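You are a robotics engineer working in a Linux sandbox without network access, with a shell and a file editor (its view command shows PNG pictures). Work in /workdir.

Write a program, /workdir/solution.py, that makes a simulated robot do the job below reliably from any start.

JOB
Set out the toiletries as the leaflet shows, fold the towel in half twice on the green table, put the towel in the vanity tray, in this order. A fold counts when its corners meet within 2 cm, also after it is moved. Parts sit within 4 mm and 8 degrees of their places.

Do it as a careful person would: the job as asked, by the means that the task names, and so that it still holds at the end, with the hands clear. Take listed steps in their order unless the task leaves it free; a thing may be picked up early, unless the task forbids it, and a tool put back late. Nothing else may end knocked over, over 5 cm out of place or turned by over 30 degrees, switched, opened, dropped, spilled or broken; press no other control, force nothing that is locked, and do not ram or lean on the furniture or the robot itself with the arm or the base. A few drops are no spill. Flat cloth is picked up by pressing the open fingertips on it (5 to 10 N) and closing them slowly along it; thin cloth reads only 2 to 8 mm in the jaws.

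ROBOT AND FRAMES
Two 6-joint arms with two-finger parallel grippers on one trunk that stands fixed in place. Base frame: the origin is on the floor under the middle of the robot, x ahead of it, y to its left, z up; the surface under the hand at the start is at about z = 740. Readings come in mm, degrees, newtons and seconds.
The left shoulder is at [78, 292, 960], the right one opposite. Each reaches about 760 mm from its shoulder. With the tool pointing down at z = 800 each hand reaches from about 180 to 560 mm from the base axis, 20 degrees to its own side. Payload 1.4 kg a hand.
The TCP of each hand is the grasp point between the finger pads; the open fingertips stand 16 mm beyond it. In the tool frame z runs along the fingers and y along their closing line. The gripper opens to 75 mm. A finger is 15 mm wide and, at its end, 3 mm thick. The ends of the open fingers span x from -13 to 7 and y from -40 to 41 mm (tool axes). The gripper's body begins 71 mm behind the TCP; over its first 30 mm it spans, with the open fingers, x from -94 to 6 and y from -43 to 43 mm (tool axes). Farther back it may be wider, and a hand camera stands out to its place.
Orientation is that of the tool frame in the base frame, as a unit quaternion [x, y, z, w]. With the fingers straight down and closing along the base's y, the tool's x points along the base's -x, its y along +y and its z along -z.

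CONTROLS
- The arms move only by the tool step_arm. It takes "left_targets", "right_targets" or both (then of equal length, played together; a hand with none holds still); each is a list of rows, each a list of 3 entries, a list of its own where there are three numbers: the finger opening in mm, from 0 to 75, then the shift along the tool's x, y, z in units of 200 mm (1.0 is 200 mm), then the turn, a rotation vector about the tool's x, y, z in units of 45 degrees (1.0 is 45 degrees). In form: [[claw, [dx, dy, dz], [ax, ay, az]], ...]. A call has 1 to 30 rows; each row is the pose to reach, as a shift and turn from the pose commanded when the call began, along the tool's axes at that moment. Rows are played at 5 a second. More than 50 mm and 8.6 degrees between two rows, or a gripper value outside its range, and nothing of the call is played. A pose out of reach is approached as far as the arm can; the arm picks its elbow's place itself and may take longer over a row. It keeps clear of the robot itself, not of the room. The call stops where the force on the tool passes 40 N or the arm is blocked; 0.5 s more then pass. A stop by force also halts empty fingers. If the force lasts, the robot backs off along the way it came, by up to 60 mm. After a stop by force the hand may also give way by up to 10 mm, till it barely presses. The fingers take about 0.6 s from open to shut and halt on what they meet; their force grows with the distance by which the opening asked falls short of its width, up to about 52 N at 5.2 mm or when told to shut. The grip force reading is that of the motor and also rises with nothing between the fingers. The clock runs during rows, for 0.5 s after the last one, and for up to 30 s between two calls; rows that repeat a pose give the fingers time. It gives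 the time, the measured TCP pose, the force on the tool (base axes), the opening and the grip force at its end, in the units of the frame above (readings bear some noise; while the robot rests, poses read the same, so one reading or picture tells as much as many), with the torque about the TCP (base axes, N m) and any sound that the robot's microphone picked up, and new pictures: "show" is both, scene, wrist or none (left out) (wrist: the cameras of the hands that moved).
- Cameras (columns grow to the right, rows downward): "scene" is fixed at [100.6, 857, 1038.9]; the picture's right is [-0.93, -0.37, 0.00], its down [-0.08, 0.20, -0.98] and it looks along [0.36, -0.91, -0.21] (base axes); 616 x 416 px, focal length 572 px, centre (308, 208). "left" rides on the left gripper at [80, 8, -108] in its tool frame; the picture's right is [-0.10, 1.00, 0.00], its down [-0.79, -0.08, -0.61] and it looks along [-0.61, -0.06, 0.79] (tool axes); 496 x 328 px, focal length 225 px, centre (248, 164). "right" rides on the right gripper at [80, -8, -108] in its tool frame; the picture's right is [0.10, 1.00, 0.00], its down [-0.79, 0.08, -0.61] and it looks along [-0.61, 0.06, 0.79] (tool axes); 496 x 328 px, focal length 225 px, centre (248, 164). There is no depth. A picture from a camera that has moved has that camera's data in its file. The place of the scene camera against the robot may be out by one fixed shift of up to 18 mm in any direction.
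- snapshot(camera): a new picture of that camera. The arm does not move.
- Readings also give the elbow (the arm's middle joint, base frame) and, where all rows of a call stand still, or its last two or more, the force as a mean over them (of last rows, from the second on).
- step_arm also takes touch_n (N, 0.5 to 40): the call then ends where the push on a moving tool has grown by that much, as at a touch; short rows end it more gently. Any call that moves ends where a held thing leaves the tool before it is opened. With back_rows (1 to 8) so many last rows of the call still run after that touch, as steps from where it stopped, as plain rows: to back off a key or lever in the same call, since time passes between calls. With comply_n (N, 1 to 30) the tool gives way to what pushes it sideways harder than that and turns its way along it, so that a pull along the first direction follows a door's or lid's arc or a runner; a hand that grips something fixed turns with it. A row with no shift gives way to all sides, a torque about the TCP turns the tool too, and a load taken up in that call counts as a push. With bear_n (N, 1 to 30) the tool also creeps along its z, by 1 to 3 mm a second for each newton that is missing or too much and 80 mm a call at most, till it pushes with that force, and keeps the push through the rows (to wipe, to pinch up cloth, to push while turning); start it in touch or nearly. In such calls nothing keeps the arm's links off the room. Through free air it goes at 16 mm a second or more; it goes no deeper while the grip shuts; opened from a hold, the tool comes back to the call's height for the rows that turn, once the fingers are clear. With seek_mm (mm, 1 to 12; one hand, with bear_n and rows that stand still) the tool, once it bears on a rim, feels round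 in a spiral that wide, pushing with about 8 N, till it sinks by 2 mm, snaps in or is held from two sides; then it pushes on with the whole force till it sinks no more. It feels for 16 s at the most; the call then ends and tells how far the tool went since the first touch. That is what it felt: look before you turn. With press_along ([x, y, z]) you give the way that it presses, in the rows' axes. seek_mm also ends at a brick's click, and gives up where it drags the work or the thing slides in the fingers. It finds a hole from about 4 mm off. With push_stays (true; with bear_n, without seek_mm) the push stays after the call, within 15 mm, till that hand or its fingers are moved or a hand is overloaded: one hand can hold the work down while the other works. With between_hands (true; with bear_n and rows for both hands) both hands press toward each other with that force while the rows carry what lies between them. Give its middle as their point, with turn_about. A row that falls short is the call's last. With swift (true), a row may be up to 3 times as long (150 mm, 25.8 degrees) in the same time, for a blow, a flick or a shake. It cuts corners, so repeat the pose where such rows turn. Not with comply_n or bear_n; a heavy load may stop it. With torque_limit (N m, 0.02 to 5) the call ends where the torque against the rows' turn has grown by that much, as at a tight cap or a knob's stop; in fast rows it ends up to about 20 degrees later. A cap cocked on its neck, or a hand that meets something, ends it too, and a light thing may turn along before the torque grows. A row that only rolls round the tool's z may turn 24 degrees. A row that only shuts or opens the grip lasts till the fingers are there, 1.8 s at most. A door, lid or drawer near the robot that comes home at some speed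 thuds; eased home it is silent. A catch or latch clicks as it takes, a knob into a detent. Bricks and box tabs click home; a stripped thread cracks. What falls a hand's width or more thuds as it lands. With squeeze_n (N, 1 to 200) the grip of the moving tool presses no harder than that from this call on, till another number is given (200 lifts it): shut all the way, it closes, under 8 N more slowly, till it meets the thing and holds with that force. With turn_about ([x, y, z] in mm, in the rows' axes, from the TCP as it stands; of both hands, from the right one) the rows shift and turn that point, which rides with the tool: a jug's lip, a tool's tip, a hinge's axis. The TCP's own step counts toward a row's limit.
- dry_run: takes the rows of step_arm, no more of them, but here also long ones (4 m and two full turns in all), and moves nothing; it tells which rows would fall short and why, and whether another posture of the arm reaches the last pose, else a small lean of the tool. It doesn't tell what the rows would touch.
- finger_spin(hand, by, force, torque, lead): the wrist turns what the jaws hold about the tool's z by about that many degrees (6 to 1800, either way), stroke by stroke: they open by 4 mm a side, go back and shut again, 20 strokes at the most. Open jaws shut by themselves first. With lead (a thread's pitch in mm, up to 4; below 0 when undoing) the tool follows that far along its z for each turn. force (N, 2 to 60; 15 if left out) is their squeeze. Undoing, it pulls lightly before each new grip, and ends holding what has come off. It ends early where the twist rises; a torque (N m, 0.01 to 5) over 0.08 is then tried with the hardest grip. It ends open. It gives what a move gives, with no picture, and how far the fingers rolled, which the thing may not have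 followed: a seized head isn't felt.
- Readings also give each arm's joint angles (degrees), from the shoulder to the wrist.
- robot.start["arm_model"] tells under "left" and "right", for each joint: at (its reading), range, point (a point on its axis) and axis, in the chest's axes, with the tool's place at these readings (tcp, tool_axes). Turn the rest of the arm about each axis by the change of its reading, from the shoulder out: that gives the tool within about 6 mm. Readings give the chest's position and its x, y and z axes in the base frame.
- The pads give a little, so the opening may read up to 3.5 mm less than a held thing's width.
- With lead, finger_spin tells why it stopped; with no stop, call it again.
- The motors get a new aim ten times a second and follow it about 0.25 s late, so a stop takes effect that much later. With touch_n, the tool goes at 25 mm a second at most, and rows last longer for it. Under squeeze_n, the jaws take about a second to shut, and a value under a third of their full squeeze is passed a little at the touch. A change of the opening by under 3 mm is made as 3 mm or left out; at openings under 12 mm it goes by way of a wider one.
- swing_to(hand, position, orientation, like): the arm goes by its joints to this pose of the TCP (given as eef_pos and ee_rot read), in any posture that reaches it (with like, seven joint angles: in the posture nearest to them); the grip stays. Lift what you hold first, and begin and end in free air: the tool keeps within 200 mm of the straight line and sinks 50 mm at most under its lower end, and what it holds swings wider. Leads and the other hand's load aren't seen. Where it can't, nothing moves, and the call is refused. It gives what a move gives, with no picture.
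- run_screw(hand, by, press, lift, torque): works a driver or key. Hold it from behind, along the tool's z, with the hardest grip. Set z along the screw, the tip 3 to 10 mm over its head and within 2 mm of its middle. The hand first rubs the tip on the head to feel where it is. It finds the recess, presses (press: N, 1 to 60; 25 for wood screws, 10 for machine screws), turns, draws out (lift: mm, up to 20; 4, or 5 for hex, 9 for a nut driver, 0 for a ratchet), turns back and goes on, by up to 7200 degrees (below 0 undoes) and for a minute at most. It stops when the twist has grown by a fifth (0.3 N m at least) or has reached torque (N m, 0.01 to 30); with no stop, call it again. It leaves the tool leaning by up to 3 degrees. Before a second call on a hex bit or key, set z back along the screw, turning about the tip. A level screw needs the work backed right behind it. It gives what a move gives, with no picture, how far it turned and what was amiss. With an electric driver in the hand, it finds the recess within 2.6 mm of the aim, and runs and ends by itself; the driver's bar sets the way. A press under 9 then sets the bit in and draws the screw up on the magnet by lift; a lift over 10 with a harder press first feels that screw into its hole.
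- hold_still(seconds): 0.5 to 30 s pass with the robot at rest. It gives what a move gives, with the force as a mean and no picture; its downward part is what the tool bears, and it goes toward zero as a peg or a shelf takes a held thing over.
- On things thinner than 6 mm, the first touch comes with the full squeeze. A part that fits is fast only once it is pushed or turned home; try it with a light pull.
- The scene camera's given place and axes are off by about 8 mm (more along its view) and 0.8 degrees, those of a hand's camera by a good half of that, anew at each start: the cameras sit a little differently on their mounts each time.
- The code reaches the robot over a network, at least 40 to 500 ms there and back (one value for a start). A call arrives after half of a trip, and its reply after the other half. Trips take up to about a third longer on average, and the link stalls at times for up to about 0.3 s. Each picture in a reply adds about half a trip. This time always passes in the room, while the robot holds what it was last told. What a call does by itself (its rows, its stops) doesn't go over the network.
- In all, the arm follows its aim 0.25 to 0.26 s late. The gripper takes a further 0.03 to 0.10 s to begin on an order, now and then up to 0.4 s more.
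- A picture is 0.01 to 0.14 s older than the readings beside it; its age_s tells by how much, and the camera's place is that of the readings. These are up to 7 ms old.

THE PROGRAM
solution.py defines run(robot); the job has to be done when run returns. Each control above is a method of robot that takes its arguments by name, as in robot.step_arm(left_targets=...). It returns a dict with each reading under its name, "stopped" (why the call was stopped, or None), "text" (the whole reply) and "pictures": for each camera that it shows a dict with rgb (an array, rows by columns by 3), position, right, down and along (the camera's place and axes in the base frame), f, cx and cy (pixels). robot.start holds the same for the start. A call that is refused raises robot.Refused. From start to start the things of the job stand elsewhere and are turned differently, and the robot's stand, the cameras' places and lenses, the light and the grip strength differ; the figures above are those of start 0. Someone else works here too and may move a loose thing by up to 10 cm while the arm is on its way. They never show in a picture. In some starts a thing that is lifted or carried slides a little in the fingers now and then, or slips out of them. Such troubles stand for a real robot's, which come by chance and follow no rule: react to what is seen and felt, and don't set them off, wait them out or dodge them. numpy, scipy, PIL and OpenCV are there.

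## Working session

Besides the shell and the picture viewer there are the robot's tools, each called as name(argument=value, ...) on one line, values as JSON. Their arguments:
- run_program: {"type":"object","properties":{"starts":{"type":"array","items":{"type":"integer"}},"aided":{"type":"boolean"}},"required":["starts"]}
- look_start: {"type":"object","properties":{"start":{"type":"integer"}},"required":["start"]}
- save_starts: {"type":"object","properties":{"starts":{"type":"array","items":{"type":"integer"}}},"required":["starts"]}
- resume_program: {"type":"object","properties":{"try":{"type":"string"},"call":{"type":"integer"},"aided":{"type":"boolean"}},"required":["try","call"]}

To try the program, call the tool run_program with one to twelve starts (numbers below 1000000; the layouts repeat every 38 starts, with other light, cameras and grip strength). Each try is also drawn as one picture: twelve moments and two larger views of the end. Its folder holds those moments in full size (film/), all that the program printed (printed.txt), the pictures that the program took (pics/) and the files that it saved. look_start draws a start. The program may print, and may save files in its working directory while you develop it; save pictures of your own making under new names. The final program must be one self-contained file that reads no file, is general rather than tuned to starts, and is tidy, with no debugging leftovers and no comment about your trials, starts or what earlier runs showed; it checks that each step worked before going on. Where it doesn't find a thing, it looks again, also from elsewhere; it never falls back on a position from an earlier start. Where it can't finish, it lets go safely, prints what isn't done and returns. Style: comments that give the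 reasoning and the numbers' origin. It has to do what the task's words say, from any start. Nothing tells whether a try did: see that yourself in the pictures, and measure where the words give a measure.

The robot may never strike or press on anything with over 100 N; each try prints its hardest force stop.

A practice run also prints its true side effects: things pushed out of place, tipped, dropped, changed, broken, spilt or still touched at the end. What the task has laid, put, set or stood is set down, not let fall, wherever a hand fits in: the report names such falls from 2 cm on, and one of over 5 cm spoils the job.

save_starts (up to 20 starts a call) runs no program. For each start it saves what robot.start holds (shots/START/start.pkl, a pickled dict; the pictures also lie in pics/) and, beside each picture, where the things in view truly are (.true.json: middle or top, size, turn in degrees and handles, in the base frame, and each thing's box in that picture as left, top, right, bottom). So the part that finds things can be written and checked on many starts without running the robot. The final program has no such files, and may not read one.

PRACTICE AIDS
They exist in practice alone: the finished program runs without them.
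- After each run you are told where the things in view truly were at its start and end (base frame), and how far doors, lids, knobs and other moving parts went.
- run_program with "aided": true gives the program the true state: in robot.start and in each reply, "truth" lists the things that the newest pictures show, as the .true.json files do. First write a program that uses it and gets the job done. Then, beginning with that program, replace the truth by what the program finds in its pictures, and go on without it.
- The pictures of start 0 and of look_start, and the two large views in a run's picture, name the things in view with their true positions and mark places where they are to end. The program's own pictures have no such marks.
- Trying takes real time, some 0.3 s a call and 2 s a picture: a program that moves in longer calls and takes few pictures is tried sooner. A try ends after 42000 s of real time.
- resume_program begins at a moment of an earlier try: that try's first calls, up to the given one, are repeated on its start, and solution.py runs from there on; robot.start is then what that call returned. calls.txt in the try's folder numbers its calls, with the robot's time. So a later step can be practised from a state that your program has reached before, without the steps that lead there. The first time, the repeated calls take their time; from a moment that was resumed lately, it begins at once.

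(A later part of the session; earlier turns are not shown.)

run_program(starts=[1223,1224,1225,1226,1227,1228,1229,1230,1231,1232,1233,1234])

```text
start 1223: the program ran to its end; ended at 788 s after 484 calls; force stops 0; side effects: none; picture: runs/086_start1223/film.png
truly, at the start (base frame, mm): lotion bottle middle [452.0, 135.0, 779.0], turned -22.0 degrees; mouthwash bottle middle [364.0, -148.0, 779.0], turned 84.0 degrees; bath gel bottle middle [369.0, -233.0, 779.0], turned 98.0 degrees; dental kit middle [385.0, -371.0, 785.0], turned 83.0 degrees; wrapped soap middle [443.0, 44.0, 750.0], turned -172.0 degrees; towel middle [533.0, 317.0, 760.0], its own corners [[525.0, 355.0, 743.0], [621.0, 281.0, 744.0], [591.0, 218.0, 752.0], [421.0, 371.0, 743.0]], 32% lying open; green table top [680.0, 120.0, 740.0], turned -90.0 degrees; vanity tray top [570.0, -141.0, 746.0], turned -90.0 degrees; vanity tray middle [570.0, -175.0, 752.0], turned -90.0 degrees
truly, at the end (base frame, mm): lotion bottle middle [679.0, -278.0, 787.0], turned -65.0 degrees; mouthwash bottle middle [629.0, -279.0, 787.0], turned 54.0 degrees; bath gel bottle middle [581.0, -278.0, 787.0], turned 79.0 degrees; dental kit middle [529.0, -277.0, 793.0], turned 90.0 degrees; wrapped soap middle [469.0, -279.0, 768.0], turned 152.0 degrees; towel middle [527.0, -148.0, 759.0], its own corners [[461.0, -57.0, 749.0], [458.0, -63.0, 771.0], [458.0, -49.0, 760.0], [464.0, -55.0, 754.0]], 25% lying open; green table top [680.0, 120.0, 740.0], turned -90.0 degrees; vanity tray top [570.0, -141.0, 746.0], turned -90.0 degrees; vanity tray middle [570.0, -175.0, 752.0], turned -90.0 degrees

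start 1224: the program ran to its end; ended at 807 s after 496 calls; force stops 0; side effects: none; picture: runs/086_start1224/film.png
truly, at the start (base frame, mm): lotion bottle middle [355.0, 163.0, 779.0], turned -175.0 degrees; mouthwash bottle middle [454.0, -271.0, 779.0], turned 134.0 degrees; bath gel bottle middle [281.0, 43.0, 779.0], turned -135.0 degrees; dental kit middle [293.0, 140.0, 785.0], turned -155.0 degrees; wrapped soap middle [267.0, -69.0, 750.0], turned -138.0 degrees; towel middle [401.0, 327.0, 762.0], its own corners [[397.0, 363.0, 743.0], [496.0, 282.0, 743.0], [444.0, 231.0, 761.0], [295.0, 384.0, 743.0]], 29% lying open; green table top [580.0, 220.0, 740.0], turned -90.0 degrees; vanity tray top [470.0, -41.0, 746.0], turned -90.0 degrees; vanity tray middle [470.0, -75.0, 752.0], turned -90.0 degrees
truly, at the end (base frame, mm): lotion bottle middle [579.0, -179.0, 787.0], turned 153.0 degrees; mouthwash bottle middle [531.0, -178.0, 787.0], turned 152.0 degrees; bath gel bottle middle [481.0, -179.0, 787.0], turned 167.0 degrees; dental kit middle [430.0, -179.0, 793.0], turned 91.0 degrees; wrapped soap middle [370.0, -179.0, 768.0], turned 152.0 degrees; towel middle [426.0, -49.0, 760.0], its own corners [[355.0, 40.0, 749.0], [351.0, 30.0, 775.0], [353.0, 46.0, 761.0], [355.0, 36.0, 754.0]], 26% lying open; green table top [580.0, 220.0, 740.0], turned -90.0 degrees; vanity tray top [470.0, -41.0, 746.0], turned -90.0 degrees; vanity tray middle [470.0, -75.0, 752.0], turned -90.0 degrees

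start 1225: the program ran to its end; ended at 873 s after 509 calls; force stops 0; side effects: none; picture: runs/086_start1225/film.png
truly, at the start (base frame, mm): lotion bottle middle [239.0, -109.0, 779.0], turned 94.0 degrees; mouthwash bottle middle [379.0, 67.0, 779.0], turned 176.0 degrees; bath gel bottle middle [258.0, 101.0, 779.0], turned -32.0 degrees; dental kit middle [236.0, -182.0, 785.0], turned 63.0 degrees; wrapped soap middle [343.0, -515.0, 750.0], turned -89.0 degrees; towel middle [398.0, 163.0, 763.0], its own corners [[398.0, 198.0, 743.0], [476.0, 95.0, 743.0], [415.0, 68.0, 784.0], [299.0, 239.0, 743.0]], 28% lying open; green table top [530.0, 70.0, 740.0], turned -90.0 degrees; vanity tray top [420.0, -191.0, 746.0], turned -90.0 degrees; vanity tray middle [420.0, -225.0, 752.0], turned -90.0 degrees; leaflet middle [706.0, -175.0, 873.0], turned -86.0 degrees
truly, at the end (base frame, mm): lotion bottle middle [531.0, -328.0, 787.0], turned 52.0 degrees; mouthwash bottle middle [480.0, -329.0, 787.0], turned 131.0 degrees; bath gel bottle middle [429.0, -329.0, 787.0], turned -98.0 degrees; dental kit middle [379.0, -329.0, 793.0], turned 90.0 degrees; wrapped soap middle [321.0, -329.0, 768.0], turned -27.0 degrees; towel middle [387.0, -195.0, 759.0], its own corners [[321.0, -103.0, 750.0], [324.0, -101.0, 769.0], [324.0, -96.0, 762.0], [323.0, -99.0, 756.0]], 25% lying open; green table top [530.0, 70.0, 740.0], turned -90.0 degrees; vanity tray top [420.0, -191.0, 746.0], turned -90.0 degrees; vanity tray middle [420.0, -225.0, 752.0], turned -90.0 degrees

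start 1226: the program ran to its end; ended at 797 s after 500 calls; force stops 0; side effects: none; picture: runs/086_start1226/film.png
truly, at the start (base frame, mm): lotion bottle middle [420.0, 73.0, 779.0], turned 79.0 degrees; mouthwash bottle middle [453.0, -490.0, 779.0], turned 81.0 degrees; bath gel bottle middle [371.0, -204.0, 779.0], turned -110.0 degrees; dental kit middle [534.0, -460.0, 785.0], turned -132.0 degrees; wrapped soap middle [370.0, -373.0, 750.0], turned -84.0 degrees; towel middle [490.0, 242.0, 761.0], its own corners [[485.0, 281.0, 743.0], [577.0, 193.0, 743.0], [535.0, 138.0, 770.0], [385.0, 306.0, 743.0]], 31% lying open; green table top [680.0, 70.0, 740.0], turned -90.0 degrees; vanity tray top [570.0, -191.0, 746.0], turned -90.0 degrees; vanity tray middle [570.0, -225.0, 752.0], turned -90.0 degrees
truly, at the end (base frame, mm): lotion bottle middle [680.0, -329.0, 787.0], turned 28.0 degrees; mouthwash bottle middle [629.0, -328.0, 787.0], turned 104.0 degrees; bath gel bottle middle [579.0, -328.0, 787.0], turned -130.0 degrees; dental kit middle [530.0, -329.0, 793.0], turned -91.0 degrees; wrapped soap middle [471.0, -329.0, 768.0], turned -61.0 degrees; towel middle [532.0, -198.0, 759.0], its own corners [[467.0, -103.0, 749.0], [469.0, -110.0, 771.0], [472.0, -95.0, 761.0], [468.0, -100.0, 756.0]], 25% lying open; green table top [680.0, 70.0, 740.0], turned -90.0 degrees; vanity tray top [570.0, -191.0, 746.0], turned -90.0 degrees; vanity tray middle [570.0, -225.0, 752.0], turned -90.0 degrees

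start 1227: the program ran to its end; ended at 748 s after 459 calls; force stops 0; side effects: none; picture: runs/086_start1227/film.png
truly, at the start (base frame, mm): lotion bottle middle [330.0, -195.0, 779.0], turned 93.0 degrees; mouthwash bottle middle [295.0, -38.0, 779.0], turned -113.0 degrees; bath gel bottle middle [358.0, -44.0, 779.0], turned -7.0 degrees; dental kit middle [335.0, -323.0, 785.0], turned 57.0 degrees; wrapped soap middle [385.0, -432.0, 750.0], turned 158.0 degrees; towel middle [460.0, 178.0, 761.0], its own corners [[469.0, 211.0, 743.0], [531.0, 104.0, 743.0], [464.0, 73.0, 748.0], [368.0, 282.0, 743.0]], 31% lying open; green table top [630.0, 70.0, 740.0], turned -90.0 degrees; vanity tray top [520.0, -191.0, 746.0], turned -90.0 degrees; vanity tray middle [520.0, -225.0, 752.0], turned -90.0 degrees
truly, at the end (base frame, mm): lotion bottle middle [630.0, -329.0, 787.0], turned 40.0 degrees; mouthwash bottle middle [579.0, -328.0, 787.0], turned -168.0 degrees; bath gel bottle middle [530.0, -328.0, 787.0], turned -46.0 degrees; dental kit middle [481.0, -329.0, 793.0], turned 90.0 degrees; wrapped soap middle [420.0, -328.0, 768.0], turned -177.0 degrees; towel middle [483.0, -198.0, 759.0], its own corners [[416.0, -106.0, 751.0], [416.0, -110.0, 768.0], [424.0, -97.0, 761.0], [415.0, -104.0, 758.0]], 26% lying open; green table top [630.0, 70.0, 740.0], turned -90.0 degrees; vanity tray top [520.0, -191.0, 746.0], turned -90.0 degrees; vanity tray middle [520.0, -225.0, 752.0], turned -90.0 degrees

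start 1228: the program ran to its end; ended at 1028 s after 495 calls; force stops 0; side effects: none; picture: runs/086_start1228/film.png
truly, at the start (base frame, mm): lotion bottle middle [290.0, 30.0, 779.0], turned -125.0 degrees; mouthwash bottle middle [487.0, 19.0, 779.0], turned 154.0 degrees; bath gel bottle middle [298.0, -378.0, 779.0], turned -109.0 degrees; dental kit middle [380.0, -458.0, 785.0], turned -127.0 degrees; wrapped soap middle [368.0, -540.0, 750.0], turned -67.0 degrees; towel middle [415.0, 198.0, 761.0], its own corners [[430.0, 236.0, 743.0], [464.0, 119.0, 744.0], [377.0, 79.0, 743.0], [354.0, 315.0, 743.0]], 31% lying open; green table top [580.0, 20.0, 740.0], turned -90.0 degrees; vanity tray top [470.0, -241.0, 746.0], turned -90.0 degrees; vanity tray middle [470.0, -275.0, 752.0], turned -90.0 degrees
truly, at the end (base frame, mm): lotion bottle middle [580.0, -378.0, 787.0], turned 155.0 degrees; mouthwash bottle middle [529.0, -378.0, 787.0], turned 109.0 degrees; bath gel bottle middle [481.0, -378.0, 787.0], turned -95.0 degrees; dental kit middle [430.0, -378.0, 793.0], turned -90.0 degrees; wrapped soap middle [370.0, -379.0, 768.0], turned -42.0 degrees; towel middle [431.0, -243.0, 759.0], its own corners [[359.0, -158.0, 749.0], [364.0, -150.0, 768.0], [365.0, -149.0, 760.0], [360.0, -151.0, 755.0]], 27% lying open; green table top [580.0, 20.0, 740.0], turned -90.0 degrees; vanity tray top [470.0, -241.0, 746.0], turned -90.0 degrees; vanity tray middle [470.0, -275.0, 752.0], turned -90.0 degrees

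start 1229: the program ran to its end; ended at 1511 s after 840 calls; force stops 0; side effects: none; picture: runs/086_start1229/film.png
truly, at the start (base frame, mm): lotion bottle middle [270.0, 115.0, 779.0], turned -143.0 degrees; mouthwash bottle middle [284.0, -80.0, 779.0], turned -58.0 degrees; bath gel bottle middle [272.0, -160.0, 779.0], turned 47.0 degrees; dental kit middle [286.0, -343.0, 785.0], turned 84.0 degrees; wrapped soap middle [260.0, -235.0, 750.0], turned -88.0 degrees; towel middle [490.0, 289.0, 761.0], its own corners [[498.0, 322.0, 743.0], [557.0, 204.0, 743.0], [498.0, 183.0, 768.0], [399.0, 400.0, 743.0]], 30% lying open; green table top [580.0, 170.0, 740.0], turned -90.0 degrees; vanity tray top [470.0, -91.0, 746.0], turned -90.0 degrees; vanity tray middle [470.0, -125.0, 752.0], turned -90.0 degrees
truly, at the end (base frame, mm): lotion bottle middle [581.0, -228.0, 787.0], turned 158.0 degrees; mouthwash bottle middle [531.0, -229.0, 787.0], turned -119.0 degrees; bath gel bottle middle [480.0, -229.0, 787.0], turned 13.0 degrees; dental kit middle [431.0, -229.0, 793.0], turned 90.0 degrees; wrapped soap middle [370.0, -230.0, 768.0], turned -156.0 degrees; towel middle [429.0, -100.0, 760.0], its own corners [[363.0, -9.0, 749.0], [367.0, -11.0, 769.0], [368.0, 2.0, 761.0], [360.0, -9.0, 755.0]], 25% lying open; green table top [580.0, 170.0, 740.0], turned -90.0 degrees; vanity tray top [470.0, -91.0, 746.0], turned -90.0 degrees; vanity tray middle [470.0, -125.0, 752.0], turned -90.0 degrees

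start 1230: the program ran to its end; ended at 1095 s after 613 calls; force stops 0; side effects: none; picture: runs/086_start1230/film.png
truly, at the start (base frame, mm): lotion bottle middle [405.0, 69.0, 779.0], turned -114.0 degrees; mouthwash bottle middle [339.0, -371.0, 779.0], turned -129.0 degrees; bath gel bottle middle [312.0, -265.0, 779.0], turned 114.0 degrees; dental kit middle [335.0, -155.0, 785.0], turned -96.0 degrees; wrapped soap middle [453.0, -19.0, 750.0], turned 155.0 degrees; towel middle [496.0, 232.0, 763.0], its own corners [[497.0, 270.0, 743.0], [568.0, 167.0, 744.0], [500.0, 126.0, 768.0], [399.0, 317.0, 743.0]], 28% lying open; green table top [630.0, 70.0, 740.0], turned -90.0 degrees; vanity tray top [520.0, -191.0, 746.0], turned -90.0 degrees; vanity tray middle [520.0, -225.0, 752.0], turned -90.0 degrees
truly, at the end (base frame, mm): lotion bottle middle [629.0, -328.0, 787.0], turned -165.0 degrees; mouthwash bottle middle [579.0, -328.0, 787.0], turned -91.0 degrees; bath gel bottle middle [531.0, -328.0, 787.0], turned 81.0 degrees; dental kit middle [481.0, -329.0, 793.0], turned -90.0 degrees; wrapped soap middle [419.0, -329.0, 768.0], turned 127.0 degrees; towel middle [475.0, -199.0, 759.0], its own corners [[409.0, -107.0, 749.0], [410.0, -111.0, 768.0], [410.0, -100.0, 760.0], [405.0, -108.0, 755.0]], 25% lying open; green table top [630.0, 70.0, 740.0], turned -90.0 degrees; vanity tray top [520.0, -191.0, 746.0], turned -90.0 degrees; vanity tray middle [520.0, -225.0, 752.0], turned -90.0 degrees

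start 1231: the program ran to its end; ended at 985 s after 567 calls; force stops 0; side effects: none; picture: runs/086_start1231/film.png
truly, at the start (base frame, mm): lotion bottle middle [565.0, 114.0, 779.0], turned 4.0 degrees; mouthwash bottle middle [372.0, -79.0, 779.0], turned -161.0 degrees; bath gel bottle middle [460.0, -393.0, 779.0], turned -28.0 degrees; dental kit middle [347.0, -332.0, 785.0], turned -27.0 degrees; wrapped soap middle [381.0, -211.0, 750.0], turned -54.0 degrees; towel middle [590.0, 283.0, 762.0], its own corners [[591.0, 318.0, 743.0], [655.0, 212.0, 744.0], [584.0, 178.0, 767.0], [499.0, 371.0, 743.0]], 27% lying open; green table top [680.0, 120.0, 740.0], turned -90.0 degrees; vanity tray top [570.0, -141.0, 746.0], turned -90.0 degrees; vanity tray middle [570.0, -175.0, 752.0], turned -90.0 degrees
truly, at the end (base frame, mm): lotion bottle middle [679.0, -278.0, 787.0], turned -30.0 degrees; mouthwash bottle middle [630.0, -278.0, 787.0], turned 157.0 degrees; bath gel bottle middle [581.0, -278.0, 787.0], turned -19.0 degrees; dental kit middle [530.0, -278.0, 793.0], turned -91.0 degrees; wrapped soap middle [469.0, -279.0, 768.0], turned -57.0 degrees; towel middle [532.0, -145.0, 759.0], its own corners [[467.0, -45.0, 749.0], [468.0, -62.0, 777.0], [470.0, -49.0, 763.0], [468.0, -49.0, 757.0]], 26% lying open; vanity tray top [570.0, -141.0, 746.0], turned -90.0 degrees; vanity tray middle [570.0, -175.0, 752.0], turned -90.0 degrees

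start 1232: the program ran to its end; ended at 1022 s after 580 calls; force stops 0; side effects: none; picture: runs/086_start1232/film.png
truly, at the start (base frame, mm): lotion bottle middle [335.0, 105.0, 779.0], turned 105.0 degrees; mouthwash bottle middle [391.0, 128.0, 779.0], turned -112.0 degrees; bath gel bottle middle [267.0, -137.0, 779.0], turned -45.0 degrees; dental kit middle [266.0, -340.0, 785.0], turned 44.0 degrees; wrapped soap middle [391.0, -355.0, 750.0], turned -179.0 degrees; towel middle [445.0, 325.0, 762.0], its own corners [[455.0, 360.0, 743.0], [507.0, 245.0, 744.0], [432.0, 222.0, 775.0], [371.0, 429.0, 743.0]], 28% lying open; green table top [580.0, 120.0, 740.0], turned -90.0 degrees; vanity tray top [470.0, -141.0, 746.0], turned -90.0 degrees; vanity tray middle [470.0, -175.0, 752.0], turned -90.0 degrees
truly, at the end (base frame, mm): lotion bottle middle [580.0, -278.0, 787.0], turned 57.0 degrees; mouthwash bottle middle [530.0, -279.0, 787.0], turned -172.0 degrees; bath gel bottle middle [480.0, -279.0, 787.0], turned -92.0 degrees; dental kit middle [429.0, -279.0, 793.0], turned 90.0 degrees; wrapped soap middle [369.0, -278.0, 768.0], turned -117.0 degrees; towel middle [427.0, -151.0, 760.0], its own corners [[358.0, -66.0, 749.0], [355.0, -65.0, 770.0], [359.0, -52.0, 762.0], [358.0, -64.0, 755.0]], 26% lying open; green table top [580.0, 120.0, 740.0], turned -90.0 degrees; vanity tray top [470.0, -141.0, 746.0], turned -90.0 degrees; vanity tray middle [470.0, -175.0, 752.0], turned -90.0 degrees

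start 1233: the program ran to its end; ended at 939 s after 533 calls; force stops 0; side effects: none; picture: runs/086_start1233/film.png
truly, at the start (base frame, mm): lotion bottle middle [343.0, 145.0, 779.0], turned -38.0 degrees; mouthwash bottle middle [360.0, -269.0, 779.0], turned 141.0 degrees; bath gel bottle middle [286.0, 198.0, 779.0], turned 143.0 degrees; dental kit middle [213.0, -78.0, 785.0], turned -50.0 degrees; wrapped soap middle [214.0, -268.0, 750.0], turned 136.0 degrees; towel middle [309.0, 397.0, 760.0], its own corners [[325.0, 437.0, 743.0], [358.0, 317.0, 744.0], [265.0, 276.0, 743.0], [247.0, 525.0, 743.0]], 32% lying open; green table top [530.0, 220.0, 740.0], turned -90.0 degrees; vanity tray top [420.0, -41.0, 746.0], turned -90.0 degrees; vanity tray middle [420.0, -75.0, 752.0], turned -90.0 degrees; leaflet middle [702.0, 84.0, 873.0], turned -97.0 degrees
truly, at the end (base frame, mm): lotion bottle middle [531.0, -177.0, 787.0], turned -88.0 degrees; mouthwash bottle middle [480.0, -177.0, 787.0], turned 132.0 degrees; bath gel bottle middle [430.0, -178.0, 787.0], turned 87.0 degrees; dental kit middle [379.0, -179.0, 793.0], turned -90.0 degrees; wrapped soap middle [321.0, -179.0, 768.0], turned -59.0 degrees; towel middle [390.0, -48.0, 759.0], its own corners [[337.0, 55.0, 749.0], [327.0, 40.0, 771.0], [333.0, 53.0, 761.0], [329.0, 52.0, 755.0]], 26% lying open; green table top [530.0, 220.0, 740.0], turned -90.0 degrees; vanity tray top [420.0, -41.0, 746.0], turned -90.0 degrees; vanity tray middle [420.0, -75.0, 752.0], turned -90.0 degrees

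start 1234: the program ran to its end; ended at 850 s after 546 calls; force stops 0; side effects: none; picture: runs/086_start1234/film.png
truly, at the start (base frame, mm): lotion bottle middle [430.0, 13.0, 779.0], turned 128.0 degrees; mouthwash bottle middle [344.0, -117.0, 779.0], turned 152.0 degrees; bath gel bottle middle [405.0, -411.0, 779.0], turned -161.0 degrees; dental kit middle [360.0, -515.0, 785.0], turned 126.0 degrees; wrapped soap middle [334.0, -284.0, 750.0], turned 35.0 degrees; towel middle [524.0, 189.0, 762.0], its own corners [[513.0, 224.0, 743.0], [621.0, 156.0, 743.0], [572.0, 96.0, 769.0], [410.0, 230.0, 743.0]], 28% lying open; green table top [630.0, 70.0, 740.0], turned -90.0 degrees; vanity tray top [520.0, -191.0, 746.0], turned -90.0 degrees; vanity tray middle [520.0, -225.0, 752.0], turned -90.0 degrees
truly, at the end (base frame, mm): lotion bottle middle [629.0, -329.0, 787.0], turned 82.0 degrees; mouthwash bottle middle [581.0, -328.0, 787.0], turned 120.0 degrees; bath gel bottle middle [529.0, -328.0, 787.0], turned -136.0 degrees; dental kit middle [480.0, -329.0, 793.0], turned 91.0 degrees; wrapped soap middle [421.0, -329.0, 768.0], turned -12.0 degrees; towel middle [479.0, -195.0, 759.0], its own corners [[410.0, -94.0, 754.0], [407.0, -117.0, 772.0], [414.0, -111.0, 763.0], [413.0, -97.0, 765.0]], 26% lying open; green table top [630.0, 70.0, 740.0], turned -90.0 degrees; vanity tray top [520.0, -191.0, 746.0], turned -90.0 degrees; vanity tray middle [520.0, -225.0, 752.0], turned -90.0 degrees
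```

```bash
cd /workdir && md5sum solution.py exp/final_086.txt && ls -d runs/086_* && for d in runs/086_start*; do echo "$d swing: $(grep -c swing_to $d/calls.txt) calls: $(wc -l < $d/calls.txt)"; cat $d/printed.txt | head -20; done; ls runs/086_start1234 runs/086_start1234/film; ls runs/086_start1234/pics | tail -30
```

```text
d01cb31842ea0184d435cb4ccdc87860  solution.py
d01cb31842ea0184d435cb4ccdc87860  exp/final_086.txt
runs/086_start1223
runs/086_start1224
runs/086_start1225
runs/086_start1226
runs/086_start1227
runs/086_start1228
runs/086_start1229
runs/086_start1230
runs/086_start1231
runs/086_start1232
runs/086_start1233
runs/086_start1234
runs/086_start1223 swing: 2 calls: 484
runs/086_start1224 swing: 2 calls: 496
runs/086_start1225 swing: 2 calls: 509
runs/086_start1226 swing: 2 calls: 500
runs/086_start1227 swing: 2 calls: 459
runs/086_start1228 swing: 2 calls: 495
runs/086_start1229 swing: 4 calls: 840
runs/086_start1230 swing: 2 calls: 613
runs/086_start1231 swing: 5 calls: 567
runs/086_start1232 swing: 3 calls: 580
runs/086_start1233 swing: 2 calls: 533
runs/086_start1234 swing: 3 calls: 546
runs/086_start1234:
calls.txt
film
film.png
pics
printed.txt
solution.py

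runs/086_start1234/film:
00_0s.png
01_38s.png
02_63s.png
03_118s.png
04_165s.png
05_207s.png
06_287s.png
07_355s.png
08_490s.png
09_676s.png
10_756s.png
11_850s.png
528_left.json
528_left.png
535_right.json
535_right.png
538_right.json
538_right.png
542_left.json
542_left.png
545_left.json
545_left.png
549_left.json
549_left.png
559_left.json
559_left.png
562_left.json
562_left.png
566_left.json
566_left.png
572_right.json
572_right.png
583_right.json
583_right.png
586_right.json
586_right.png
590_right.json
590_right.png
594_right.json
594_right.png
597_right.json
597_right.png
```

View /workdir/runs/086_start1234/film.png

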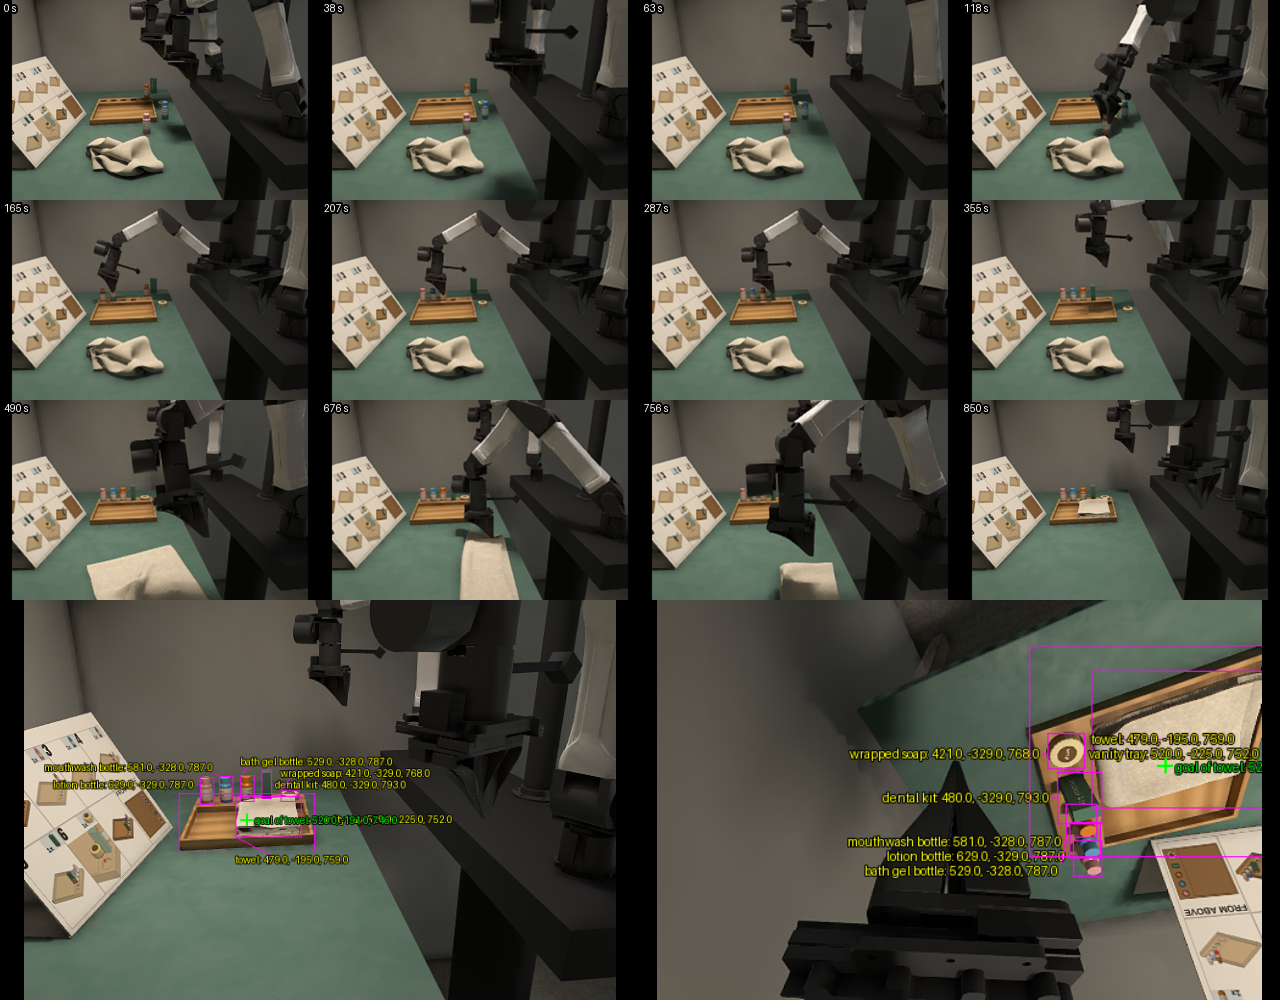

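```bash
cd /workdir && for s in 1229 1231 1232 1234; do echo == $s; grep -n -B2 -A1 swing_to runs/086_start$s/calls.txt | cut -c1-200; done; wc -l solution.py; ls src; wc -l src/*.py
```

```text
== 1229
1:1 0.8 s swing_to
2:2 1.6 s swing_to
3-3 3.4 s step_arm
--
547-547 928.0 s step_arm
548-548 930.1 s step_arm
549:549 930.9 s swing_to
550:550 931.7 s swing_to
551-551 936.1 s step_arm
== 1231
1:1 0.8 s swing_to
2:2 1.7 s swing_to
3-3 3.6 s step_arm
--
345-345 530.3 s step_arm
346-346 535.4 s step_arm
347:347 536.8 s swing_to
348:348 537.7 s swing_to
349-349 540.0 s step_arm
--
480-480 817.6 s step_arm
481-481 821.2 s step_arm
482:482 822.2 s swing_to
483-483 825.0 s step_arm
== 1232
1:1 0.8 s swing_to
2:2 1.8 s swing_to
3-3 3.7 s step_arm
--
105-105 164.7 s step_arm
106-106 167.8 s step_arm
107:107 168.7 s swing_to
108-108 170.1 s step_arm
== 1234
1:1 0.8 s swing_to
2:2 1.5 s swing_to
3-3 3.5 s step_arm
--
232-232 306.2 s step_arm
233-233 307.8 s step_arm
234:234 308.6 s swing_to
235-235 309.7 s step_arm
2274 solution.py
00_head.py
10_arm.py
20_view.py
30_tray.py
40_room.py
50_items.py
55_setout.py
60_towel.py
70_run.py
dev.py
   101 src/00_head.py
   322 src/10_arm.py
    86 src/20_view.py
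   289 src/30_tray.py
   208 src/40_room.py
   172 src/50_items.py
   379 src/55_setout.py
   762 src/60_towel.py
    27 src/70_run.py
   162 src/dev.py
  2508 total
```

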